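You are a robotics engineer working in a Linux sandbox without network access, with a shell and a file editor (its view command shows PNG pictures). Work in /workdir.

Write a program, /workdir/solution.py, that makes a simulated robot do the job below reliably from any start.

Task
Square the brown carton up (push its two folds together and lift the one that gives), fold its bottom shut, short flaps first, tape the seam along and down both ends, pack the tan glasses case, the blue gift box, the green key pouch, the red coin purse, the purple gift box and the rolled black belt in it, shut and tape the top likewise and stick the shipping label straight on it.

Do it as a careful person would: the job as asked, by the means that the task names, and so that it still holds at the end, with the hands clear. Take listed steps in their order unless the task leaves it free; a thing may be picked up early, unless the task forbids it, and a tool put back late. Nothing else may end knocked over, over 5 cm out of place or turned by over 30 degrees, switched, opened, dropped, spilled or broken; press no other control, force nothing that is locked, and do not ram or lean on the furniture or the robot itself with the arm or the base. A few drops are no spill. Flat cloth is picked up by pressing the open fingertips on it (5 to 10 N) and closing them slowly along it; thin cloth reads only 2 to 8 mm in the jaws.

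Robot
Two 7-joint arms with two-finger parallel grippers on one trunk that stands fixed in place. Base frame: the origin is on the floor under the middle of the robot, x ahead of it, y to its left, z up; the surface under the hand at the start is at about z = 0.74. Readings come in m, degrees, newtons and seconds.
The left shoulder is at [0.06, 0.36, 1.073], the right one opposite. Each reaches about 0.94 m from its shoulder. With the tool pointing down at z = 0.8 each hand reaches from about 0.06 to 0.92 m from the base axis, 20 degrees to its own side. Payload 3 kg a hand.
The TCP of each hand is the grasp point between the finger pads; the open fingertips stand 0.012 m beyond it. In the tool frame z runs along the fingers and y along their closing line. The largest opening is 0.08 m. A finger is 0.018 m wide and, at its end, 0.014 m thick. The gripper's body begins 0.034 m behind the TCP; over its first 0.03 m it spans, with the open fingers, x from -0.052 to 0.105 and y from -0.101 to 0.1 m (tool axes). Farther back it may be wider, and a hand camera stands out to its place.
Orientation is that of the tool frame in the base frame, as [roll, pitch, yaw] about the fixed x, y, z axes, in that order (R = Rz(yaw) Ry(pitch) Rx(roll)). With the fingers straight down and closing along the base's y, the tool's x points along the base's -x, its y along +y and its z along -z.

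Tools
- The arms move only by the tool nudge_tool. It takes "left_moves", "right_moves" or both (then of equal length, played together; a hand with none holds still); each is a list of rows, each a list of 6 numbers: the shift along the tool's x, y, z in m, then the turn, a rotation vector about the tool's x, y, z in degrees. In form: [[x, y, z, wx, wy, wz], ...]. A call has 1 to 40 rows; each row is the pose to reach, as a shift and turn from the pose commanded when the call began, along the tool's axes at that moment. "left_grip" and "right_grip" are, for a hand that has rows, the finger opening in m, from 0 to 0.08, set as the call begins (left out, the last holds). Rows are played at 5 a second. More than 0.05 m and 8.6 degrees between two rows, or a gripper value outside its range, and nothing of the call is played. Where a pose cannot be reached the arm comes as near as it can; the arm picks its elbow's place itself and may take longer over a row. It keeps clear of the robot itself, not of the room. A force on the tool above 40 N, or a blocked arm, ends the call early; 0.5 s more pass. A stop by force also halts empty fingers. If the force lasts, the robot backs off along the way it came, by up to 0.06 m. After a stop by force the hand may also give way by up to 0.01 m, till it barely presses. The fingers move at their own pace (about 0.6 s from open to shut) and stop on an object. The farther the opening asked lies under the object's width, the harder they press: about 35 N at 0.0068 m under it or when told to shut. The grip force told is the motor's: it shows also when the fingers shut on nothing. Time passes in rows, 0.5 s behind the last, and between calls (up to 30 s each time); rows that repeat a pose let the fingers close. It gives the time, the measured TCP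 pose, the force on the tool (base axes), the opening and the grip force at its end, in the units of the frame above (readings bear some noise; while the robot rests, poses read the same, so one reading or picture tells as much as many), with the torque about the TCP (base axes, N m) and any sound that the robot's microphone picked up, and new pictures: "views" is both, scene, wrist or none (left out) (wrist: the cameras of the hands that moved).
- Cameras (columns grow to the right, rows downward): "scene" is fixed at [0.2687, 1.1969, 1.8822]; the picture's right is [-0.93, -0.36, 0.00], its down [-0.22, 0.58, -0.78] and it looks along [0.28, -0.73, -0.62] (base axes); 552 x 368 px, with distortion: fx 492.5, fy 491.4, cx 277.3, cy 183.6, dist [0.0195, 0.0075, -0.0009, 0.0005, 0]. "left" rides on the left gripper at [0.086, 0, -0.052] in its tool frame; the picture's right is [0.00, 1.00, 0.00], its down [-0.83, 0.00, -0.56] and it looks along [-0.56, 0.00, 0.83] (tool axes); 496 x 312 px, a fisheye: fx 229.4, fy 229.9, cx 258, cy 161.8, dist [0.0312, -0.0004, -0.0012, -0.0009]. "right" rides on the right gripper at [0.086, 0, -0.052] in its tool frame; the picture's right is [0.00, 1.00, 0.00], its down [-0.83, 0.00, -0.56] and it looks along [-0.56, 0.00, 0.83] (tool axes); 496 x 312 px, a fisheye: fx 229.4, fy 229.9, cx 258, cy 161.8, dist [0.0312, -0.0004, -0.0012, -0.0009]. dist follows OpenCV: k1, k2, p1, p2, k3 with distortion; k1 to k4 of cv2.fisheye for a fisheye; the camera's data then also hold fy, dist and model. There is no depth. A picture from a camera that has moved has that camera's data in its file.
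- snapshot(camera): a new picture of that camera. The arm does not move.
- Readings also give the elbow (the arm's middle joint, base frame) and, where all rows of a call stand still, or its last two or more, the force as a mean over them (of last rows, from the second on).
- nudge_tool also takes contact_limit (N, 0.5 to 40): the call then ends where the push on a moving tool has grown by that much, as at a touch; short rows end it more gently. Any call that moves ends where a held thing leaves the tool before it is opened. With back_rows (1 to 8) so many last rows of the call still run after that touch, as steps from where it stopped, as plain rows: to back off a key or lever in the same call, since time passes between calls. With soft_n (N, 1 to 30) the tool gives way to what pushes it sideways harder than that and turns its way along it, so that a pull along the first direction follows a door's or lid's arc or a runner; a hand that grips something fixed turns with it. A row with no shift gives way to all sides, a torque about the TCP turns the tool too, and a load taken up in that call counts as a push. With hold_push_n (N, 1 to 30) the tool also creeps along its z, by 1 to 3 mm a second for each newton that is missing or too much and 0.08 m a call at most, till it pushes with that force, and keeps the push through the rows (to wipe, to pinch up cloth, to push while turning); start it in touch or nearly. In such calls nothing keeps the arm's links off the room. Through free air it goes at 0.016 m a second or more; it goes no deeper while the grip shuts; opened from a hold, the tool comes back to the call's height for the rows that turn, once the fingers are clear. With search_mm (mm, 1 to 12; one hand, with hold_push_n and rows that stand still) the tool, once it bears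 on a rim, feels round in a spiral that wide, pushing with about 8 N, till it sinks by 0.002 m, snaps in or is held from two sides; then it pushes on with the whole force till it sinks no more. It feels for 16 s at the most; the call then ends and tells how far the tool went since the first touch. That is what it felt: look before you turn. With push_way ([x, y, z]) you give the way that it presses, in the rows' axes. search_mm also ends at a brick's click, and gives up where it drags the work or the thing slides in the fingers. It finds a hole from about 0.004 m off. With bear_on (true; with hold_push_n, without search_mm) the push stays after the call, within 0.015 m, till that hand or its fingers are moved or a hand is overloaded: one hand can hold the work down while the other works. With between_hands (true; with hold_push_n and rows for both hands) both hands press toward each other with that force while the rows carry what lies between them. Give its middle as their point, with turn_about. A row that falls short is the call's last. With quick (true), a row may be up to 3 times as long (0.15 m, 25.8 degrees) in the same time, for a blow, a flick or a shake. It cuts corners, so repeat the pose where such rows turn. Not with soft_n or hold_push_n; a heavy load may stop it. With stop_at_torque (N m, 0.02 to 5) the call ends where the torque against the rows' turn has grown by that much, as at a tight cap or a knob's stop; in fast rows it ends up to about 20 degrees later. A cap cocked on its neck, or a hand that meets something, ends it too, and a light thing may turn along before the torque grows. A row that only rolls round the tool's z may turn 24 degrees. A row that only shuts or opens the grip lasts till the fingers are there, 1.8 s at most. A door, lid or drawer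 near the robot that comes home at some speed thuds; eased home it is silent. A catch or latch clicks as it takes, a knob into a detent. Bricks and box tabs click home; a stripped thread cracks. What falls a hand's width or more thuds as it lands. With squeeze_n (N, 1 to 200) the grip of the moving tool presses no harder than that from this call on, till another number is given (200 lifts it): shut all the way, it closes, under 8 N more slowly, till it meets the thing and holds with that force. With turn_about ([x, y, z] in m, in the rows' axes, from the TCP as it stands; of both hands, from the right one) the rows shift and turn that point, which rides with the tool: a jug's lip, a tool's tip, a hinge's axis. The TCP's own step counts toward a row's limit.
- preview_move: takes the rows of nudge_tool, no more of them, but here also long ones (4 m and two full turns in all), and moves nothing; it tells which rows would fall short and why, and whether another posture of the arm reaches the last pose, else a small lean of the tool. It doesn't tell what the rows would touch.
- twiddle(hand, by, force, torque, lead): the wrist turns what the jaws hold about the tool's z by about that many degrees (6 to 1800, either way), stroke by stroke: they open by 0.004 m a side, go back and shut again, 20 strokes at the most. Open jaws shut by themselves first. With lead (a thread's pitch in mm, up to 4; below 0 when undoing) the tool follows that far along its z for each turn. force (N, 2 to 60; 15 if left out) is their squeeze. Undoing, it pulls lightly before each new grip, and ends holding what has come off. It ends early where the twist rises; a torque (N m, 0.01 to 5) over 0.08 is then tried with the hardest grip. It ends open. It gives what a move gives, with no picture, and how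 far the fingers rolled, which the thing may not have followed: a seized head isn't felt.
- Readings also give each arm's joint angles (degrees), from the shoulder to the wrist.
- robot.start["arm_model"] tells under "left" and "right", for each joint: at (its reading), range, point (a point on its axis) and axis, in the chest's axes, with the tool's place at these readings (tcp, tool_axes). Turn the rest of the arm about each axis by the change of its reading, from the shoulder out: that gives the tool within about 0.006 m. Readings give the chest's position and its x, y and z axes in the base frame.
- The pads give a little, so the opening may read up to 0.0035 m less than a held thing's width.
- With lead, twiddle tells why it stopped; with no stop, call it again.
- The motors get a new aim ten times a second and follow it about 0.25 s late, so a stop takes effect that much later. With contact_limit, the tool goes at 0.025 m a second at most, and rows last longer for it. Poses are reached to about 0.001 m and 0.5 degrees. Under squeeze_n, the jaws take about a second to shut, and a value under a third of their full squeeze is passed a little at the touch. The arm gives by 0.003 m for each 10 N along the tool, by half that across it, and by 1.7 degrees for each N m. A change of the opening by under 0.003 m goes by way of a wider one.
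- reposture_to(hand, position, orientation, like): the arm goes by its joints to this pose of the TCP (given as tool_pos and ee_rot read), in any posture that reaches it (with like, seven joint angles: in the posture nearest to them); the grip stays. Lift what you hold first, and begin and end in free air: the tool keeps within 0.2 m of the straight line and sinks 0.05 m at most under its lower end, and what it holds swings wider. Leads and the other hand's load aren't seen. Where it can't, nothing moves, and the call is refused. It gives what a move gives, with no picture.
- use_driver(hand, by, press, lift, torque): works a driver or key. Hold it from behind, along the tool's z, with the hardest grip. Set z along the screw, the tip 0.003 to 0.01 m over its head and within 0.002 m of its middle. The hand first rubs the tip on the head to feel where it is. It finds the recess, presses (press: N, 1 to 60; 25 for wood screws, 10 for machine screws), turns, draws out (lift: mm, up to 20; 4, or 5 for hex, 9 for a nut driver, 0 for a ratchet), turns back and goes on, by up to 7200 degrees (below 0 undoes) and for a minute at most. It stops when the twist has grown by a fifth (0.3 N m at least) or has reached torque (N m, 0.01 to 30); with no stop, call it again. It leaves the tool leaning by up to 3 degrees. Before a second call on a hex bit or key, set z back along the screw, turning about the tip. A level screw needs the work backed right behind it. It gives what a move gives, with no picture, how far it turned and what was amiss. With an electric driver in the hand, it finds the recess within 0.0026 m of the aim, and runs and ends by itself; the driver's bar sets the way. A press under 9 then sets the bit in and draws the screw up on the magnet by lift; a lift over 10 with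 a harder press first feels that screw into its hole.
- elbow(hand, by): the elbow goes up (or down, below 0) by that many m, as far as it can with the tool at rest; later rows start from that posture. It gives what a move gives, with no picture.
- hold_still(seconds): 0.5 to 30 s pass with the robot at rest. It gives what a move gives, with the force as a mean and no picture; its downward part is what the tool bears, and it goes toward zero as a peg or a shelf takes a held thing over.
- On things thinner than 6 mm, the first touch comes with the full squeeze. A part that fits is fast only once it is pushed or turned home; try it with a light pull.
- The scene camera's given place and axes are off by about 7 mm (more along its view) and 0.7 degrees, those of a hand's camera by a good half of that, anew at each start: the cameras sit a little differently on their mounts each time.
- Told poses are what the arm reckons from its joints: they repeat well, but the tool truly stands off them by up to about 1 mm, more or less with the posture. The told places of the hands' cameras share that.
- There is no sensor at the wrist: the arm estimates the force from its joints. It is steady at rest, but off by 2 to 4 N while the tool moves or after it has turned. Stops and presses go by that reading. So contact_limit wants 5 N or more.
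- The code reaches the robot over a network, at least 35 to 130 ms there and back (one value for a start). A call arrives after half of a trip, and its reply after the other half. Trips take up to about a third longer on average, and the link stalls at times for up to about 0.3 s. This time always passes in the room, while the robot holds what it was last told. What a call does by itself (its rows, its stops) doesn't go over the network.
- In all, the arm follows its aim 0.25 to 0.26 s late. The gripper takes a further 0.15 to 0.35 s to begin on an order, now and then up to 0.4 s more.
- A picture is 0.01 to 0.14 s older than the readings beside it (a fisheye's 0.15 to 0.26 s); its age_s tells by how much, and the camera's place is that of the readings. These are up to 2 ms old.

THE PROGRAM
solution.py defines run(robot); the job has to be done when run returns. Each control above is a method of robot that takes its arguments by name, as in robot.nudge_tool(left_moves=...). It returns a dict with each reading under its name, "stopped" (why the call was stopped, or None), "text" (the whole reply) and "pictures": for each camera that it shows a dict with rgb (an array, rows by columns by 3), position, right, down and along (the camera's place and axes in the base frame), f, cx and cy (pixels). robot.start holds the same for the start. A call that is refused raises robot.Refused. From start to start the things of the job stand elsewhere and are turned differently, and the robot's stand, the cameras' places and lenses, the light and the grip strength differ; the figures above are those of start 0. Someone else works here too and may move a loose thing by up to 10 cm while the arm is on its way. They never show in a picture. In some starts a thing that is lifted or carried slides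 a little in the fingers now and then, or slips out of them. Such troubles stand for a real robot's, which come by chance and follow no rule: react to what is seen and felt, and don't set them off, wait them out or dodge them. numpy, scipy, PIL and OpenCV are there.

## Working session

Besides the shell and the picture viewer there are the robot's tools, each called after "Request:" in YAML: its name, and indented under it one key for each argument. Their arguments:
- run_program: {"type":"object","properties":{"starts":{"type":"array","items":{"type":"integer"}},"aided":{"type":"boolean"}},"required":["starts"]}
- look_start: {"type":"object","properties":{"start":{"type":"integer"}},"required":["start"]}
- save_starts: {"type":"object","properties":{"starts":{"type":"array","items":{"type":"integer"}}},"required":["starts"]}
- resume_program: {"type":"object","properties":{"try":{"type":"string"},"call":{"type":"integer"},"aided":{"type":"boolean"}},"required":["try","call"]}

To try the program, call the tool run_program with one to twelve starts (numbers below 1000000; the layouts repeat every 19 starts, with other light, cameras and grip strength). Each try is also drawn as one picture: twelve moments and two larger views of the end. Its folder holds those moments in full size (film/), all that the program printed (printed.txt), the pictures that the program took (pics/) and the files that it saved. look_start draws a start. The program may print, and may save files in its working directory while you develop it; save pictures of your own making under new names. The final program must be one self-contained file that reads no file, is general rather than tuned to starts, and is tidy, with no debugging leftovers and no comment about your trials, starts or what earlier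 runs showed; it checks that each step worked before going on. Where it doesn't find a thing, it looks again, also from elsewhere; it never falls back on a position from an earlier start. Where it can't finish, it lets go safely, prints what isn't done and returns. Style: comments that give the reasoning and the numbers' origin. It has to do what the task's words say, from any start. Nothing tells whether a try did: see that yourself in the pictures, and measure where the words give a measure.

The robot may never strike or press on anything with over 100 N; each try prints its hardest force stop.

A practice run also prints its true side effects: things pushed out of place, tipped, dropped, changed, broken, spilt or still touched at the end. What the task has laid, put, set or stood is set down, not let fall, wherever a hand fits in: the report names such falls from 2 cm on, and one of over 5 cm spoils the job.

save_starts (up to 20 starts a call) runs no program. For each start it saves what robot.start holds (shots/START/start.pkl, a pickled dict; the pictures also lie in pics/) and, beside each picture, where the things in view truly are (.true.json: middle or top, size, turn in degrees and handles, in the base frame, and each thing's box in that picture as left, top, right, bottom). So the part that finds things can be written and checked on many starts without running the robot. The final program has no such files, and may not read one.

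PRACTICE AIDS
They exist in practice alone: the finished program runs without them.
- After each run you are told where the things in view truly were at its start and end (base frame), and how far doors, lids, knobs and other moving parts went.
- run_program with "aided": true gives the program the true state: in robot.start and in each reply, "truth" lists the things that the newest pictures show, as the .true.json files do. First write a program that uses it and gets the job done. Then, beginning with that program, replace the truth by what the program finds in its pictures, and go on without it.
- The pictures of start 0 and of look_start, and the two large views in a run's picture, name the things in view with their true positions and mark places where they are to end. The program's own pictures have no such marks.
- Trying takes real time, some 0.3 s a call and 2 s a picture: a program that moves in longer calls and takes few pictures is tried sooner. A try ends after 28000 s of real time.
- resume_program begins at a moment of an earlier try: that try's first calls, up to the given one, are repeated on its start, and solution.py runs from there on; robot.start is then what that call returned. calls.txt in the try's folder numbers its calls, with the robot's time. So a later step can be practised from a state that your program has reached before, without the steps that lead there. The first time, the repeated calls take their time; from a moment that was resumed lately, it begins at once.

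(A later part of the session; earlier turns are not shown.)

```bash
cd /workdir; cat src/d_arms.py src/g_bench.py
```

```text
# ---------------------------------------------------------------------------- the arms

# The arm as robot.start["arm_model"] gives it, with all joints at zero. The elbow's lower limit
# is raised to 30 degrees, since the arm is fully stretched at 27.
JOINT_LIMITS = np.array([[-164, 164], [-99, 99], [-164, 164], [30, 174],
                         [-164, 164], [-33, 179], [-209, 119]], float)
SPARE = np.array([3, 3, 3, 3, 5, 6, 8])     # plans keep this far from the limits
LINKS = np.array([[0, 0, 0], [0, 0, 0], [0, 0, 0], [0.0825, 0, 0.316],
                  [-0.0825, 0, 0.384], [0, 0, 0], [-0.088, 0, 0]])
WRIST_TO_TCP = 0.207
ARM_RADIUS = 0.058
SHOULDER = {hand: np.array([0.06, 0.36 * SIDE[hand], 1.073]) for hand in HANDS}
# Each hand rests ahead of its shoulder, above the tallest the carton ever stands (0.272 m).
PARK = {hand: pose((0.56, 0.38 * SIDE[hand], 1.08), DOWN) for hand in HANDS}
PARK_JOINTS = np.array([0, -8, 0, 127, 0, 62, 0], float)


def forward(hand, joints):
    """The tool's pose, and the place and axis of each joint."""
    place, rotation, places, axes = SHOULDER[hand], np.eye(3), [], []
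    for index, angle in enumerate(np.radians(joints)):
        place = place + rotation @ LINKS[index]
        axis = Y if index % 2 else -SIDE[hand] * Z
        places.append(place)
        axes.append(rotation @ axis)
        rotation = rotation @ cv2.Rodrigues(axis * angle)[0]
    return pose(place + WRIST_TO_TCP * rotation[:, 2], rotation), np.array(places), np.array(axes)


def follow(hand, joints, path):
    """The joints along a path, by least joint motion as the robot does it; None if out of reach."""
    postures = []
    for goal in subdivide([forward(hand, joints)[0]] + list(path), 0.04, 8):
        for _ in range(15):
            tool, places, axes = forward(hand, joints)
            miss = np.r_[goal[:3, 3] - tool[:3, 3], 0.3 * turn_vector(goal[:3, :3] @ tool[:3, :3].T)]
            if abs(miss).max() < 3e-4:
                break
            jacobian = np.vstack([np.cross(axes, tool[:3, 3] - places).T, 0.3 * axes.T])
            change = jacobian.T @ np.linalg.solve(jacobian @ jacobian.T + 1e-4 * np.eye(6), miss)
            joints = np.clip(joints + np.degrees(change), JOINT_LIMITS[:, 0] + SPARE, JOINT_LIMITS[:, 1] - SPARE)
        else:
            return None
        postures.append(joints)
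    return postures


def subdivide(path, step, turn):
    """The poses after the first one, with more put in so that none is farther than step and turn."""
    poses = []
    for a, b in zip(path, path[1:]):
        count = steps_needed(a, b, step, turn)
        poses += [between(a, b, (i + 1) / count) for i in range(count)]
    return poses


def lean_and_twist(hand, tool, wrist_turn):
    """A tool's rotation as a twist about the vertical from DOWN, followed by a lean.

    Of the twists that differ by full turns, it is the one that suits this turn of the wrist's joints.
    """
    axis = np.cross(-Z, tool[:3, 2])
    lean = axis / (np.linalg.norm(axis) + 1e-12) * np.arccos(np.clip(-tool[2, 2], -1, 1))
    upright = cv2.Rodrigues(-lean)[0] @ tool[:3, :3] @ DOWN
    ahead = tool[:3, 3] - SHOULDER[hand]
    expected = np.degrees(np.arctan2(ahead[1], ahead[0])) + SIDE[hand] * wrist_turn
    return lean, expected + wrap(np.degrees(np.arctan2(upright[1, 0], upright[0, 0])) - expected)


def swing(hand, joints, start, goal, count=8):
    """A straight way to the goal on which the wrist turns round the side that its range allows."""
    lean0, twist0 = lean_and_twist(hand, start, joints[6] + 0.8 * joints[4])
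    lean1, twist1 = lean_and_twist(hand, goal, JOINT_LIMITS[6].mean())
    return [pose(start[:3, 3] * (1 - s) + goal[:3, 3] * s,
                 cv2.Rodrigues(lean0 * (1 - s) + lean1 * s)[0] @ rot(Z, twist0 * (1 - s) + twist1 * s) @ DOWN)
            for s in np.linspace(0, 1, count + 1)[1:]]


def from_park(hand, path):
    """The joints along a path that is begun from the resting pose; None if out of reach."""
    arrival = follow(hand, PARK_JOINTS, swing(hand, PARK_JOINTS, PARK[hand], path[0]))
    return arrival and follow(hand, arrival[-1], path)


def hand_points(opening):
    """Points on the gripper's surface in the tool frame, measured in pictures of the other hand."""
    half = opening / 2
    fingers = [(x, side * y, z) for side in (1, -1) for x in (-FINGER_HALF_WIDTH, 0, FINGER_HALF_WIDTH)
               for y, z in ((half, TIP), (half + FINGER_THICKNESS, TIP), (half, -0.004),
                            (half + FINGER_THICKNESS, -0.004), (half + 0.025, -0.020))]
    body = product((-0.02, 0.02), np.linspace(-0.1, 0.1, 13), (-0.034, -0.1))
    housing = product((-0.053,), (-0.025, 0, 0.025), (-0.045, -0.08))
    camera = [(x, y, z) for y in (-0.016, 0.016) for x, z in ((0.06, -0.05), (0.105, -0.047), (0.115, -0.064))]
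    wrist = [(x, y, -0.13) for x, y in disc(0, 0, 0.044)[::2]]
    return np.array([*fingers, *body, *housing, *camera, *wrist])


def arm_points(hand, joints):
    """Middles of balls of ARM_RADIUS that fill the wrist and the near half of the forearm.

    The forearm holds the wrist from one side, and so bulges toward the robot's middle.
    """
    _, places, axes = forward(hand, joints)
    return np.array([places[6]] + [places[5] + share * (places[3] - places[5]) - SIDE[hand] * bulge * axes[5]
                                   for share, bulge in ((0, 0), (0, 0.075), (0.2, 0.055), (0.4, 0.045), (0.55, 0))])


class Slipped(Trouble):
    """What a hand held has left its fingers."""


class OutOfReach(Trouble):
    """An arm did not get to a pose."""


class Arms:
    """Moves the hands to poses in the base frame, and keeps the newest readings."""

    def __init__(self, robot):
        self.robot, self.reply = robot, robot.start
        self.aim = {hand: self.tool(hand) for hand in HANDS}
        self.sounds = ""        # what was heard since this was last emptied
        self.trail = []         # the rows since the hands were last in free air, with the fingers' openings

    def tool(self, hand):
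        turn = Rotation.from_euler("xyz", self.reply[f"{hand}_ee_rot"], degrees=True)
        return pose(self.reply[f"{hand}_tool_pos"], turn.as_matrix())

    def joints(self, hand):
        return np.array(self.reply[f"{hand}_joint angles"], float)

    def force(self, hand):
        return np.array(self.reply.get(f"{hand}_mean force", self.reply[f"{hand}_wrist_force"]), float)

    def opening(self, hand):
        return self.reply[f"{hand}_grip_width"]

    def move(self, paths, step=0.04, turn=7, grip=None, rest=0, **options):
        """Take each hand through its poses, the hands in step; rest is a count of still rows at the end.

        Gives True if a contact_limit ended the move. Any other stop raises Trouble.
        """
        paths = {hand: [self.aim[hand]] + (path if isinstance(path, list) else [path])
                 for hand, path in paths.items()}
        rows = []
        for index in range(max(map(len, paths.values())) - 1):
            legs = {hand: (path + [path[-1]] * (index + 1))[index:index + 2] for hand, path in paths.items()}
            count = max(steps_needed(a, b, step, turn) for a, b in legs.values())
            rows += [{hand: between(a, b, (i + 1) / count) for hand, (a, b) in legs.items()} for i in range(count)]
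        rows += rows[-1:] * rest
        if grip is not None:
            options.update({f"{hand}_grip": float(grip) for hand in paths})
        return any(self.play(rows[first:first + 40], options) for first in range(0, len(rows), 40))

    def land(self, goals):
        """Straight to poses that bear on something; the last 8 mm go slowly, as a quick touch peaks above 40 N."""
        paths = {}
        for hand, goal in goals.items():
            length = max(apart(self.aim[hand], goal)[0], 0.008)
            paths[hand] = [between(goal, self.aim[hand], left / length) for left in sweep(0.008, 0, 0.002)]
        self.move(paths, step=0.015)

    def play(self, rows, options):
        """One call of nudge_tool, whose rows count from the pose that was last commanded."""
        moves = {}
        for hand in rows[0]:
            steps = [inverse(self.aim[hand]) @ row[hand] for row in rows]
            moves[f"{hand}_moves"] = [np.r_[s[:3, 3], np.degrees(turn_vector(s[:3, :3]))].tolist() for s in steps]
        before = {hand: self.aim[hand] for hand in rows[0]}
        openings = {f"{hand}_grip": min(self.opening(hand), 0.08) for hand in before if f"{hand}_grip" in options}
        self.reply = self.robot.nudge_tool(**moves, **options)
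        self.sounds += str(self.reply.get("heard") or "")
        stopped, short = self.reply["stopped"], "out of reach" in self.reply["text"]
        for hand in rows[0]:
            self.aim[hand] = self.tool(hand) if stopped or short else rows[-1][hand]
        came_to = np.argmin([sum(offset(row[hand], self.aim[hand]) for hand in row) for row in rows])
        self.trail.append(([before] + rows[:came_to], openings))
        if stopped and "left the tool" in stopped:
            raise Slipped("the load slipped out of the fingers")
        if short:
            raise OutOfReach("a hand could not reach its pose")
        if stopped and "changed by as much" not in stopped:
            raise Trouble(f"a move was stopped: {stopped}")
        return bool(stopped)

    def retrace(self):
        """Go back the way the hands came, which is known to be free."""
        for rows, openings in self.trail[::-1]:
            with suppress(Trouble):
                self.move({hand: [row[hand] for row in rows[::-1]] for hand in rows[0]}, **openings)
        self.trail = []

    def grip(self, hand, opening, squeeze=200):
        """Set the fingers and wait for them; gives the opening that they come to."""
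        self.move({hand: self.aim[hand]}, grip=opening, squeeze_n=squeeze)
        return self.opening(hand)

    def wait(self, seconds):
        for part in np.diff(sweep(0, seconds, 30)):
            self.reply = self.robot.hold_still(seconds=float(part))

    def settle(self, hand):
        """In free air a hand is where it is aimed; this clears what a stop under load left unsure."""
        self.aim[hand], self.trail = self.tool(hand), []

    def straighten(self, hand):
        """Bring an arm by its joints to the resting posture, which all plans begin with."""
        if abs(self.joints(hand) - PARK_JOINTS).max() > 12:
            self.reply = self.robot.reposture_to(hand=hand, position=PARK[hand][:3, 3].tolist(),
                                                 orientation=[180, 0, 180], like=PARK_JOINTS.tolist())
            self.settle(hand)


# ---------------------------------------------------------------------------- looking and travelling

def viewpoint(x, y, yaw, z=1.08):
    return pose((x, y, z), rot(Z, yaw) @ rot(Y, -8) @ DOWN)


# Pairs of poses for the left and the right hand. The first three cover the table, and with their
# different turns they calibrate the cameras; the others serve if something is not found.
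SURVEY = [(viewpoint(0.55, 0.50, 0), viewpoint(0.55, -0.06, 0)),
          (viewpoint(0.55, 0.14, 0), viewpoint(0.55, -0.42, 0)),
          (viewpoint(0.72, 0.33, -100), viewpoint(0.72, -0.24, 100)),
          (viewpoint(0.68, 0.30, 60, 1.12), viewpoint(0.68, -0.20, -60, 1.12)),
          (viewpoint(0.72, 0.58, -45, 1.12), viewpoint(0.72, -0.48, 45, 1.12))]
SHAPES = {GUN: GUN_SHAPE, LABEL: LABEL_SHAPE, **{name: item.shape for name, item in ITEMS.items()}}
# The share of its outline that must meet an edge: a thing in plain view has 0.8 to 1, a wrong match about 0.4.
FOUND, CLEAR = 0.55, 0.75
MOVED_AT_MOST = 0.13        # someone else may move a thing by 0.1 m


class Load(NamedTuple):
    """What a hand carries: where it was gripped, the opening that frees it, its corners in the tool frame."""
    name: str
    hand: str
    taken_at: np.ndarray
    opening: float
    corners: np.ndarray


class Bench:
    """Knows where the things on the table are, and takes the hands past them."""

    def __init__(self, robot):
        self.arms = Arms(robot)
        self.mounts = {hand: np.zeros(6) for hand in HANDS}
        self.places = {}
        self.carton_shape, self.carton_solid = FLAT_SHAPE, FLAT_SOLID
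        self.bare, self.leaflet = None, []
        self.load = None

    def shape(self, name):
        return self.carton_shape if name == CARTON else SHAPES[name]

    def obstacles(self, *absent):
        carton = [(self.carton_solid, self.places[CARTON])] if CARTON in self.places else []
        return self.leaflet + things(self.places, [name for name in SOLIDS if name not in absent]) + carton

    def route(self, hand, goal, load):
        """Up, across and down, as low as the things allow, so that a load has not far to fall."""
        start, points = self.arms.aim[hand], np.vstack([hand_points(0.08), *load])
        for height in np.arange(0.82, 1.3, 0.03):
            ends = [shift(z=max(0, height - tool[2, 3])) @ tool for tool in (start, goal)]
            way = [ends[0]] + swing(hand, self.arms.joints(hand), *ends)
            passed = swept(subdivide(way, 0.02, 10), points)
            if passed[:, 2].min() > TABLE + 0.015 and clearance(passed, self.obstacles()) > 0.018:
                break
        return way + [goal]

    def travel(self, goals, load=(), step=0.048, turn=8.4, **options):
        """Through free air to these poses; load holds points of what is carried, in the tool frame."""
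        def go():       # two still rows at the end, since pictures are up to 0.26 s old
            routes = {hand: self.route(hand, goal, load) for hand, goal in goals.items()}
            self.arms.move(routes, step, turn, rest=2, **options)

        try:
            go()
        except OutOfReach:      # an arm is wound up from its last work
            for hand in goals:
                self.arms.straighten(hand)
            go()
        for hand in goals:
            self.arms.settle(hand)

    def park(self, *hands):
        away = {hand: PARK[hand] for hand in hands if offset(self.arms.aim[hand], PARK[hand], 0.01) > 0.03}
        if away:
            self.travel(away, grip=0.08)
        for hand in hands:
            self.arms.straighten(hand)

    def look(self, *hands):
        return [View(self.arms.robot.snapshot(camera=hand)["pictures"][hand], hand,
                     self.arms.tool(hand), self.arms.opening(hand), self.mounts, self.load) for hand in hands]

    def find(self, name, views, near=None, raised=0.0):
        """(support, pose) of the best match for a thing, anywhere or near a pose; support 0 if there is none.

        An item that lies on other things, raised above the table by about so much, may be tilted too.
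        """
        if name in ITEMS:
            yaws = [0] if ITEMS[name].round else np.arange(-90, 90, 15)
        elif near is not None:
            yaws = yaw_of(near) + np.arange(-36, 37, 6)
        else:
            yaws = np.arange(-180, 180, 8) if name == GUN else np.arange(-90, 90, 5)
        if near is None:
            allowed = self.bare if raised else True
        else:
            allowed = np.hypot(MAP_X[:, None] - near[0, 3], MAP_Y - near[1, 3]) < MOVED_AT_MOST
        shape, reaches = self.shape(name), (16, 8, 4, 2) if name == CARTON or raised else (8, 4, 2)
        best, tried = (0, None), []
        for score, coarse in search(views, shape, yaws, allowed, name in ITEMS and not raised, raised):
            if score > 0.25 and best[0] < CLEAR and all(offset(coarse, other, 0.001) > 0.025 for other in tried):
                tried.append(coarse)
                (place,), (support,) = fit(views, [(shape, coarse)], reaches, tilting=raised > 0)
                if support > best[0] and place[2, 2] > cos(50):     # tilted farther, it is in another attitude
                    best = support, place
        return best

    def overview(self):
        """Ever more views of the whole table."""
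        views = []
        for count, poses in enumerate(SURVEY, 1):
            self.travel(dict(zip(HANDS, poses)), grip=0.08)
            views += self.look(*HANDS)
            if count >= 3:
                yield views

    def survey(self, names):
        """Look over the whole table for these things, from more places until all are seen clearly."""
        for views in self.overview():
            found = {name: self.find(name, views, None if name in ITEMS else self.places.get(name)) for name in names}
            if not self.places:     # the first look, before which the cameras' mounts are not known
                seen = {name: (self.shape(name), place) for name, (support, place) in found.items() if support}
                if seen:
                    fit(views, seen.values(), (12, 5, 2), calibrate=True)
                found = {name: self.find(name, views) for name in names}
            if all(support > CLEAR for support, _ in found.values()):
                break
        missing = [name for name in names if found[name][0] < FOUND]
        if missing:
            raise Trouble("not seen on the table: " + ", ".join(missing))
        self.places.update({name: place for name, (_, place) in found.items()})
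        return views

    def map_table(self, views):
        """An item may be put where the table is seen, or only hidden by one of the known things."""
        covered = np.zeros((len(MAP_X), len(MAP_Y)), np.uint8)
        for solid, place in self.obstacles():
            cv2.fillConvexPoly(covered, cv2.convexHull(np.column_stack(cells(apply(place, solid.rim))[::-1])), 1)
        beside, behind = (cv2.dilate(covered, np.ones((size, size))) > 0 for size in (5, 21))
        seen = patches((colour_map(views, ["table"])[0] > 0.5) | beside)
        table = seen == seen[cells(self.places[CARTON][:3, 3])]     # the floor has nearly the same colour
        rows, columns = np.flatnonzero(table.sum(1) > 150), np.flatnonzero(table.sum(0) > 40)
        top = np.zeros_like(table)
        top[rows[0] + 3:, columns[0] + 5:columns[-1] - 5] = True    # 12 to 20 mm off the edges
        self.bare = top & ((seen > 0) | behind)
        self.bare[rows[0]:] |= beside[rows[0]:]

    def find_leaflet(self, views):
        """Of all that lies along the back of the table only the leaflet is tall. It is the one wide white thing."""
        white = patches((colour_map(views, ["white", "grey"])[0] > 0.5) & ~self.bare & (MAP_X > 0.88)[:, None])
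        for rows, columns in (np.nonzero(white == patch) for patch in set(white[-1]) - {0}):
            if np.ptp(MAP_Y[columns]) > 0.33:
                self.leaflet = [tent_card(np.column_stack([MAP_X[rows], MAP_Y[columns], np.full(len(rows), TABLE)]))]

    def locate(self, name, views):
        """Update a thing's place from close views. Gives how far it was off, or None if it is not seen."""
        known, shape = self.places[name], self.shape(name)
        (place,), (support,) = fit(views, [(shape, known)], (12, 5, 2))
        if support < CLEAR:
            support, place = max((support, place), self.find(name, views, known), key=lambda option: option[0])
        if support < FOUND:
            return None
        if name in ITEMS and ITEMS[name].round:
            place[:3, :3] = known[:3, :3]
        self.places[name] = place
        return offset(place, known, 0.001)

    def visit(self, name, viewpoints, **options):
        """Look at a thing from poses that are given in its frame, until they see it where it is thought to be."""
        for _ in range(4):
            self.travel({hand: self.places[name] @ tool for hand, tool in viewpoints.items()}, **options)
            off = self.locate(name, self.look(*viewpoints))
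            if off is None:
                self.survey([name])
            elif off < 0.04:
                return
        raise Trouble(f"the {name} is not seen clearly")

    def over_carton(self):
        """Both hands look down on the carton from its two sides, so that all its outline is in view."""
        height = max(0.30, (self.carton_solid.centres + self.carton_solid.halves)[:, 2].max() + 0.14)
        square = inverse(self.places[CARTON]) @ level(*self.places[CARTON][:2, 3], 0)
        return {hand: square @ pose((-0.03, 0.19 * SIDE[hand], height), rot(Z, -80 * SIDE[hand]) @ DOWN)
                for hand in HANDS}

    def watch_carton(self):
        self.visit(CARTON, self.over_carton(), grip=0.08)
```

```bash
cd /workdir; cat src/b_things.py src/e_motions.py
```

```text
# ---------------------------------------------------------------------------- the things
# All sizes in this section are measured on the things themselves.

def rectangle(x0, x1, y0, y1):
    return np.array([[x0, y0], [x1, y0], [x1, y1], [x0, y1]], float)


def rounded(length, width, radius, x=0.0, y=0.0):
    """A rectangle with round corners; a disc if both sides are twice the radius."""
    angles = np.arange(9, 360, 18)
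    ring = np.column_stack([cos(angles), sin(angles)])
    return radius * ring + np.sign(ring) * [length / 2 - radius, width / 2 - radius] + [x, y]


def disc(x, y, radius):
    return rounded(2 * radius, 2 * radius, radius, x, y)


def prism(outline, z0, z1):
    """A convex part, as its lower and upper ring of corners."""
    return np.array([np.column_stack([outline, np.full(len(outline), z)]) for z in (z0, z1)])


class Shape:
    """Convex parts that share their colours, with sample points along their edges.

    heights are those at which the whole ground plan lies within the thing.
    """

    def __init__(self, colours, heights, parts, spacing=0.005):
        self.colours, self.heights, self.parts = colours, heights, parts
        points, tangents = [], []
        for low, high in parts:
            for starts, ends in ((low, np.roll(low, 1, 0)), (high, np.roll(high, 1, 0)), (low, high)):
                for start, end in zip(starts, ends):
                    length = np.linalg.norm(end - start)
                    count = int(length / spacing + 0.7)
                    points += [start + (end - start) * (i + 0.5) / count for i in range(count)]
                    tangents += [(end - start) / length] * count
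        self.points, self.tangents = np.array(points), np.array(tangents)


class Item:
    """A thing to pack. Its frame lies on the table under its middle, x along its length."""

    def __init__(self, colours, length, width, height, padded=False):
        self.length, self.width, self.height = length, width, height
        self.round, self.padded = length == width, padded
        self.grip_height = 0.8 * height     # so high that the fingertips stay off the floor in a tilt
        if padded:                          # its rounded cover looks 2 mm larger all round than it grips
            part = prism(rounded(length + 0.004, width + 0.004, 0.013), 0.004, height - 0.004)
        elif self.round:
            part = prism(disc(0, 0, width / 2), 0, height)
        elif length == height:              # a round thing on its rim
            part = prism(disc(0, height / 2, height / 2), -width / 2, width / 2)[..., [0, 2, 1]]
        else:
            part = prism(rectangle(-length / 2, length / 2, -width / 2, width / 2), 0, height)
        self.shape = Shape(colours, (0.25 * height, 0.75 * height), [part], 0.004)


CASE, PURSE, BELT = "tan glasses case", "red coin purse", "rolled black belt"
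BLUE, GREEN, PURPLE = "blue gift box", "green key pouch", "purple gift box"
CARTON, GUN, LABEL = "carton", "tape gun", "shipping label"
ITEMS = {
    GREEN: Item(["green"], 0.084, 0.040, 0.022, padded=True),
    PURSE: Item(["red"], 0.074, 0.050, 0.024, padded=True),
    CASE: Item(["tan", "tape", "card"], 0.134, 0.049, 0.032, padded=True),
    PURPLE: Item(["purple"], 0.070, 0.045, 0.028),
    BLUE: Item(["blue"], 0.095, 0.058, 0.022),
    BELT: Item(["dark", "beige"], 0.056, 0.056, 0.030),
}
# What has slipped from the fingers may land on a narrow face; until it is laid flat it counts as another item.
ATTITUDES = {name: [name, f"{name} on its side", f"{name} on end"] for name in ITEMS}
ITEMS.update({ATTITUDES[name][index]: Item(item.shape.colours, along, item.height, up, item.padded)
              for name, item in ITEMS.items()
              for index, along, up in ((1, item.length, item.width), (2, item.width, item.length))})

# The gun lies on its side. It is gripped as near its heavy roll as the fingers fit; its frame is on
# the table under that place, x toward the roller. It is known by its red handle and hub.
GUN_GRIP = pose((0, 0, 0.029), DOWN)
GUN_HANDLE_WIDTH = 0.022
GUN_SHAPE = Shape(["red"], [0.042], [prism(rectangle(-0.120, 0.008, -0.011, 0.011), 0.015, 0.043),
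                                     prism(disc(0.071, 0.026, 0.038), 0.053, 0.055)])

# The label's frame is on the table under its middle, x from its free end into the feeder.
LABEL_LENGTH, LABEL_WIDTH, FEEDER_HEIGHT = 0.114, 0.076, 0.075
LABEL_OUTLINE = rectangle(-LABEL_LENGTH / 2, LABEL_LENGTH / 2, -LABEL_WIDTH / 2, LABEL_WIDTH / 2)
LABEL_SHAPE = Shape(["white"], [FEEDER_HEIGHT], [prism(LABEL_OUTLINE, FEEDER_HEIGHT - 0.0002, FEEDER_HEIGHT)])

# The carton: inner length and width, board, flaps, and the flaps' creases from the walls' middle.
LENGTH, WIDTH, BOARD, FLAP = 0.240, 0.170, 0.004, 0.085
SHORT_CREASE, LONG_CREASE = 0.047, 0.051
END, FLANK = LENGTH / 2 + BOARD, WIDTH / 2 + BOARD      # outer faces of the short and long walls
FLAP_END = LONG_CREASE + FLAP
FOLD = (LENGTH + WIDTH) / 2                             # the flat carton's folds from its middle
CARD = ["card", "tan", "tape", "beige"]                 # card looks richer in shadow, paler at a slant

# The flat carton's frame: x along its folds, away from the robot. The right fold is the higher.
FLAT_SHAPE = Shape(["card"], [0.007], [prism(rectangle(-FLAP_END, FLAP_END, -FOLD, 0.032), 0.010, 0.014),
                                       prism(rectangle(-0.132, 0.132, -FOLD, FOLD), 0.005, 0.008),
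                                       prism(rectangle(-FLAP_END, FLAP_END, -0.032, FOLD), 0.0, 0.004)], 0.008)


def tube_shape(angle):
    """The opened carton lying on a long wall, its short walls at this angle to the table.

    As with the flat one, its frame is under the middle between the folds.
    """
    rise = WIDTH * np.array([-cos(angle), sin(angle)]) + [0, BOARD]
    left, right = (np.array([side * (LENGTH / 2 + BOARD * sin(angle)) - rise[0] / 2, BOARD / 2]) for side in (1, -1))
    section = np.array([right, left, left + rise, right + rise])
    return Shape(CARD, (0.01, rise[1]), [np.roll(prism(section, -0.134, 0.134), 1, axis=2)], 0.008)


def box_shape(middle, short=None, long=None):
    """The standing carton, x along its seam, with the middle of its walls at this height.

    short and long are the angles of the upper flaps (0 upright, 90 shut), one for both or one for each,
    the one toward +x or +y first; None leaves them out.
    """
    parts = [prism(rectangle(-x, x, -y, y), 0.002, middle + LONG_CREASE)       # the walls leave the corners open
             for x, y in ((END, WIDTH / 2 - 0.001), (LENGTH / 2 - 0.001, FLANK))]
    for yaw, reach, half, crease, angle in ((0, END, WIDTH / 2, SHORT_CREASE, short),
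                                            (90, FLANK, LENGTH / 2, LONG_CREASE, long)):
        if angle is not None:
            flap = prism(rectangle(-BOARD / 2, BOARD / 2, 0.002 - half, half - 0.002), 0, FLAP)
            hinge = (reach - BOARD / 2, 0, middle + crease)
            parts += [apply(level(0, 0, yaw + turn, 0) @ pose(hinge, rot(Y, -bend)), flap)
                      for turn, bend in zip((0, 180), np.broadcast_to(angle, 2))]
    return Shape(CARD, (0.01, middle + SHORT_CREASE), parts, 0.008)


# ---------------------------------------------------------------------------- the hands' poses
# Each function gives tool poses in the frame of the thing that is worked on.

def pressing_flat(hand, depth):
    """Open fingertips on the flat carton's walls, whose top slopes from 14 to 8 mm toward the left."""
    height = 0.014 if hand == "right" else 0.011
    return at((0, SIDE[hand] * 0.11, height - depth), rot(Z, -90 * SIDE[hand]) @ DOWN)


def pushing_left_fold(angle, preload):
    """The fingers' sides against the low fold, while the short walls stand at this angle.

    They begin flush with the card's edges: a push on an outer corner would lock the carton shut.
    """
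    rotation = rot(X, np.interp(angle, [10, 40], [-3.5, -10])) @ rot(Z, -90) @ DOWN
    fold = FOLD - WIDTH * (1 - cos(angle)) / 2
    heel, tip, *housing = np.array([[FINGER_HALF_WIDTH, 0, TIP], [-FINGER_HALF_WIDTH, 0, TIP],
                                    [-0.052, 0, -0.05], [-0.052, 0, -0.1]]) @ rotation.T
    height = 0.001 - heel[2]
    # As the wall gets steep it meets the gripper's housing, which then does the pushing.
    y = max([fold - tip[1]] + [fold - (height + p[2] - BOARD) * cos(angle) / sin(angle) - p[1] for p in housing])
    return pose((0, y - preload, height), rotation)


def lifting_right_fold(angle, preload):
    """The outer fingertip on the short wall's edge, close to the high fold's crease.

    As the fold opens, its two edges form a notch that keeps the fingertip. The hand leans so that
    the inner finger clears the top wall, and rests on it in the end.
    """
    foot = pose((0, WIDTH * (1 + cos(angle)) / 2 - FOLD, BOARD), rot(X, -angle))
    return at(apply(foot, (0, preload - WIDTH, -0.0015)),
              rot(X, np.interp(angle, [60, 88], [8, 3])) @ DOWN, (0, -0.04, TIP))


def bending_walls(angle, depth):
    """Past square: the inner fingertip presses on the top wall and carries it along. The hand leans for reach."""
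    rotation = rot(X, np.interp(angle, [90, 110], [2, -2])) @ rot(Y, np.interp(angle, [90, 131], [0, -18])) @ DOWN
    spot = (-FINGER_HALF_WIDTH, 0.08 - LENGTH / 2 - WIDTH * cos(angle), 2 * BOARD + WIDTH * sin(angle) - depth)
    return at(spot, rotation, (FINGER_HALF_WIDTH, 0.04, TIP))


def clamping(hand, reach, up, roll, lean=0):
    """Fingertips against a wall that is reach from the carton's middle, the hand pointing inward.

    With roll 0 the fingers close along x; lean raises the wrist, about the fingertips' upper edge.
    """
    side, edge = SIDE[hand], FINGER_HALF_WIDTH * np.sign(lean)
    inward = np.column_stack([Z, -side * X, -side * Y])
    return pose((0, 0, up), rot(Y, roll)) @ at((0, side * reach, edge), inward @ rot(Y, -lean), (edge, 0, TIP))


def clamping_low(hand, room):
    """At a long wall, with the wrists raised so that the arms clear the table."""
    return clamping(hand, FLANK + room, 0.01, 0, 30)


def on_flap(hinge, angle, radius, proud):
    """(outward, up) of a place on a flap that is folded inward by angle, proud of its mid-plane."""
    return hinge - radius * sin(angle) + proud * cos(angle), radius * cos(angle) + proud * sin(angle)


def folding_short(hand, angle):
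    """The inner finger folds a short flap. The frame is at the creases' height, the seam along y.

    The gripper with its camera is as deep as the carton is wide; 27 mm ahead of the middle it
    passes between the long flaps. Up to 90 degrees the fingertip's outer edge bears, then its inner.
    """
    side = SIDE[hand]
    out, up = on_flap(END - BOARD / 2, angle, 0.055, 0.003)
    if angle < 0:
        out, up = END + 0.001 - FLAP * sin(angle), 0.055
    out += np.interp(angle, [90, 110], [FINGER_THICKNESS, 0])
    return at((0.027, side * out, up), DOWN, (0, -side * 0.04, TIP))


def folding_long(hand, angle):
    """Both fingertips fold a long flap. The frame is at the creases' height, the seam along x."""
    side = SIDE[hand]
    out, up = on_flap(FLANK - BOARD / 2, angle, 0.055, 0.003)
    if angle < 0:
        out, up = FLANK + 0.001 - FLAP * sin(angle), 0.055
    edge = FINGER_HALF_WIDTH * np.sign(angle - 62)
    return at((0, side * out, up), rot(X, -25 * side) @ rot(Z, -90 * side) @ DOWN, (edge, 0, TIP))


def spreading_long(hand, angle):
    """From inside, the fingers' sides draw a long flap outward by this angle."""
    side = SIDE[hand]
    out, up = on_flap(FLANK - BOARD / 2, -angle, 0.065, -BOARD / 2)
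    return at((0, side * out, up), rot(X, -10 * side) @ rot(Z, -90 * side) @ DOWN, (FINGER_HALF_WIDTH, 0, TIP))


def spreading_short(hand, angle):
    """Astride a short flap, the inner finger draws it outward by this angle."""
    side = SIDE[hand]
    out, up = on_flap(END - BOARD / 2, -angle, 0.065, -BOARD / 2)
    return at((0, side * out, up), DOWN, (0, -side * 0.03, TIP))


# The left hand holds the shut long flaps: first astride the seam, then from the side, off the tape.
HOLD_ASTRIDE = at((-0.06, 0, 0), rot(Y, -15) @ DOWN)
HOLD_ASIDE = at((0.03, 0.065, -0.003), rot(X, -35) @ rot(Z, -90) @ DOWN, (FINGER_HALF_WIDTH, 0, TIP))
ROLLER = np.array([-0.170, -0.034, 0])      # the roller's axle in the frame of the hand that holds the gun
ROLLER_RADIUS = 0.0125
ON_WALL = END + ROLLER_RADIUS               # the axle's distance from the middle as the roller meets an end wall


def taping(x, z, lean):
    """The gun's roller over the seam. With lean 0 the handle is upright; below 0 it leans to the robot."""
    return at((x, 0, z), rot(Z, 90) @ rot(X, lean) @ np.column_stack([Z, -Y, X]), ROLLER)


# Leaning by 15 degrees, and 8 mm ahead of the middle, the gripper just fits down into the carton.
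PACK_LEAN, PACK_AHEAD = 15, 0.008


def grasping(item, turn, lean=PACK_LEAN, ahead=PACK_AHEAD):
    """The fingers shut across the item, ahead of its middle; with a lean above 0 the camera's side is raised."""
    return level(0, 0, turn, 0) @ pose((ahead, 0, item.grip_height), rot(Y, lean) @ DOWN)


def inside(y, height, tilt=0):
    """The hand in the carton. The frame is on its floor, the seam along y."""
    return pose((PACK_AHEAD, y, height), rot(X, tilt) @ rot(Y, PACK_LEAN) @ DOWN)


# The label bends like three stiff thirds; the first stands out over the feeder's edge. Any flatter
# than this pitch, the wrist runs out of range and the gripper's body meets the carton's top.
TAB, TAB_PITCH, TAB_HELD = LABEL_LENGTH / 3, 55, 0.018


def pinching_tab(bend=TAB_PITCH):
    """(tool, opening) with the tab's end on the lower pad, while the tab is bent up by this angle.

    The frame is at the middle of the flat label. The tab is flush with the pads when they meet.
    """
    opening = 2 * TAB * sin(TAB_PITCH - bend)
    end = (-TAB / 2 - TAB * cos(bend), 0, TAB * sin(bend))
    return at(end, rot(Y, TAB_PITCH - 90) @ rot(Z, -90) @ DOWN, (0, -opening / 2, TIP - TAB_HELD)), opening


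def laying_label(angle, room):
    """The held label's far end stays in place, room above the frame, while the rest sinks from this angle."""
    return shift(2 * TAB * (1 - cos(angle)), 0, 2 * TAB * sin(angle) + room) @ pinching_tab()[0]


def holding_label(height):
    """The right fingertips over the label's far third; the hand leans so that the two forearms stay apart."""
    return at((TAB, 0, height), rot(Z, 135) @ rot(Y, -31) @ DOWN, (FINGER_HALF_WIDTH, 0, TIP))
```

```bash
cd /workdir; for r in runs/076_*; do echo == $r; ls $r | head -20 | tr '\n' ' '; ls $r/pics | wc -l; grep -E 'DROP|drop|pitch|EXC|Trying|gun' $r/log.txt | cut -c1-200 | head -20; done; cat dev/x2.py; cat dev/mont.py
```

```text
== runs/076_start317
calls.txt film film.png loc_100.pkl loc_12.pkl loc_126.pkl loc_129.pkl loc_134.pkl loc_158.pkl loc_161.pkl loc_166.pkl loc_22.pkl loc_25.pkl loc_32.pkl loc_35.pkl loc_56.pkl loc_59.pkl loc_67.pkl loc_75.pkl loc_86.pkl 182
DROP side pitch 89
TROUBLE the tape gun has slid in the fingers
Trying to tape the bottom: the tape gun has slid in the fingers.
DROP 0.55 pitch 7
Trying to tape the bottom: test slip.
DROP 0.8 pitch 71
Trying to tape the bottom: the load slipped out of the fingers.
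Trying to tape the bottom: not seen on the table: tape gun.
Trying to tape the bottom: not seen on the table: tape gun.
Trying to tape the bottom: not seen on the table: tape gun.
Trying to tape the bottom: not seen on the table: tape gun.
== runs/076_start318
calls.txt film film.png loc_12.pkl loc_19.pkl loc_22.pkl loc_44.pkl loc_47.pkl loc_55.pkl loc_63.pkl loc_74.pkl loc_82.pkl loc_88.pkl log.txt pics printed.txt solution.py state_0.pkl state_19.pkl state_44.pkl 178
DROP 1.0 pitch 64
Trying to tape the bottom: test slip.
Trying to tape the bottom: not seen on the table: tape gun.
Trying to tape the bottom: not seen on the table: tape gun.
Trying to tape the bottom: not seen on the table: tape gun.
Trying to tape the bottom: not seen on the table: tape gun.
Trying to tape the bottom: not seen on the table: tape gun.
Trying to tape the bottom: not seen on the table: tape gun.
== runs/076_start320
calls.txt film film.png loc_12.pkl loc_19.pkl loc_22.pkl loc_43.pkl loc_46.pkl loc_54.pkl loc_62.pkl loc_72.pkl loc_80.pkl loc_86.pkl log.txt pics printed.txt solution.py state_0.pkl state_19.pkl state_43.pkl 178
DROP 0.45 pitch -2
Trying to tape the bottom: test slip.
Trying to tape the bottom: not seen on the table: tape gun.
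Trying to tape the bottom: not seen on the table: tape gun.
Trying to tape the bottom: not seen on the table: tape gun.
Trying to tape the bottom: not seen on the table: tape gun.
Trying to tape the bottom: not seen on the table: tape gun.
Trying to tape the bottom: not seen on the table: tape gun.
== runs/076_start321
calls.txt film film.png loc_12.pkl loc_19.pkl loc_23.pkl loc_32.pkl loc_35.pkl loc_56.pkl loc_59.pkl loc_67.pkl loc_75.pkl loc_86.pkl loc_94.pkl loc_99.pkl log.txt pics printed.txt solution.py state_0.pkl 182
DROP 0.95 pitch 57
Trying to tape the bottom: test slip.
Trying to tape the bottom: not seen on the table: tape gun.
Trying to tape the bottom: not seen on the table: tape gun.
Trying to tape the bottom: not seen on the table: tape gun.
Trying to tape the bottom: not seen on the table: tape gun.
Trying to tape the bottom: not seen on the table: tape gun.
Trying to tape the bottom: not seen on the table: tape gun.
== runs/076_start322
calls.txt film film.png loc_110.pkl loc_113.pkl loc_118.pkl loc_12.pkl loc_19.pkl loc_22.pkl loc_43.pkl loc_46.pkl loc_54.pkl loc_62.pkl loc_72.pkl loc_80.pkl loc_86.pkl log.txt pics printed.txt solution.py 182
DROP 0.5 pitch 2
Trying to tape the bottom: test slip.
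DROP 0.7 pitch 43
Trying to tape the bottom: test slip.
Trying to tape the bottom: not seen on the table: tape gun.
Trying to tape the bottom: not seen on the table: tape gun.
Trying to tape the bottom: not seen on the table: tape gun.
Trying to tape the bottom: not seen on the table: tape gun.
Trying to tape the bottom: not seen on the table: tape gun.
== runs/076_start327
calls.txt film film.png loc_102.pkl loc_129.pkl loc_132.pkl loc_137.pkl loc_14.pkl loc_162.pkl loc_165.pkl loc_178.pkl loc_181.pkl loc_193.pkl loc_196.pkl loc_208.pkl loc_211.pkl loc_223.pkl loc_226.pkl loc_24.pkl loc_27.pkl 130
DROP side pitch 89
TROUBLE the tape gun has slid in the fingers
Trying to tape the bottom: the tape gun has slid in the fingers.
DROP 0.88 pitch 47
Trying to tape the bottom: test slip.
Trying to tape the bottom: a hand could not reach its pose.
Trying to tape the bottom: a hand could not reach its pose.
Trying to tape the bottom: a hand could not reach its pose.
Trying to tape the bottom: a hand could not reach its pose.
Trying to tape the bottom: a hand could not reach its pose.

def experiment(job):
    global TRIES
    TRIES=7
    arms=job.arms; play=arms.play; S=dict(todo=None,n=0)
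    def hooked(rows,opt):
        f=__import__('sys')._getframe(1); names=[]
        while f: names.append(f.f_code.co_name); f=f.f_back
        if 'raise_gun' in names:
            if S['todo'] is None:
                K={(821,357):['side',.55,.8],(856,486):[1.0,.65,.9],(830,424):[.45,.75,'wall'],(857,453):[.95,.6,.85],(848,350):[.5,.7,'wall'],(839,538):['side',.88,'wall']}
                S['todo']=K[min(K,key=lambda k:np.hypot(*(job.places[LABEL][:2,3]*1000-k)))]
            t=S['todo'] and S['todo'][0]
            if t and ('roll' if isinstance(t,str) else 'travel') in names and S.get('load') is not job.load:
                S['todo'].pop(0); S['load']=job.load; k=round(len(rows)*{'side':.4,'wall':1}.get(t,t)); play(rows[:k],opt)
                log('DROP',t,'pitch %.0f'%np.degrees(np.arcsin(arms.aim['right'][2,0])))
                arms.grip('right',.029); w=arms.grip('right',0); arms.wait(1)
                if w<.01: raise Slipped('test slip')
                return play(rows[k:]+rows[-1:],opt)
        return play(rows,opt)
    arms.play=hooked
    sv=job.survey
    def survey(names):
        try: return sv(names)
        finally:
            t=arms.robot.truth.get('red tape gun'); log('GUN',t and {k:v for k,v in t.items() if k in('centre','yaw','tilt','size')})
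    Dbg.survey=lambda s,n: survey(n)
    job.do()
import sys,glob,numpy as np,cv2
# usage: mont.py out scale cols files...   (wrist pictures are turned upright)
out,sc,cols=sys.argv[1],float(sys.argv[2]),int(sys.argv[3]); ims=[]
for f in sys.argv[4:]:
    im=cv2.imread(f)
    if ('_left' in f or '_right' in f) : im=im[::-1,::-1]
    im=cv2.resize(im,None,fx=sc,fy=sc,interpolation=cv2.INTER_CUBIC if sc>1 else cv2.INTER_AREA)
    cv2.putText(im,f.split('/')[-1][:-4],(5,16),0,0.55,(0,255,255),1,cv2.LINE_AA); ims.append(im)
H=max(i.shape[0] for i in ims);W=max(i.shape[1] for i in ims); rows=-(-len(ims)//cols)
M=np.zeros((rows*H,cols*W,3),np.uint8)
for k,im in enumerate(ims): M[k//cols*H:k//cols*H+im.shape[0],k%cols*W:k%cols*W+im.shape[1]]=im
cv2.imwrite(out,M)
```

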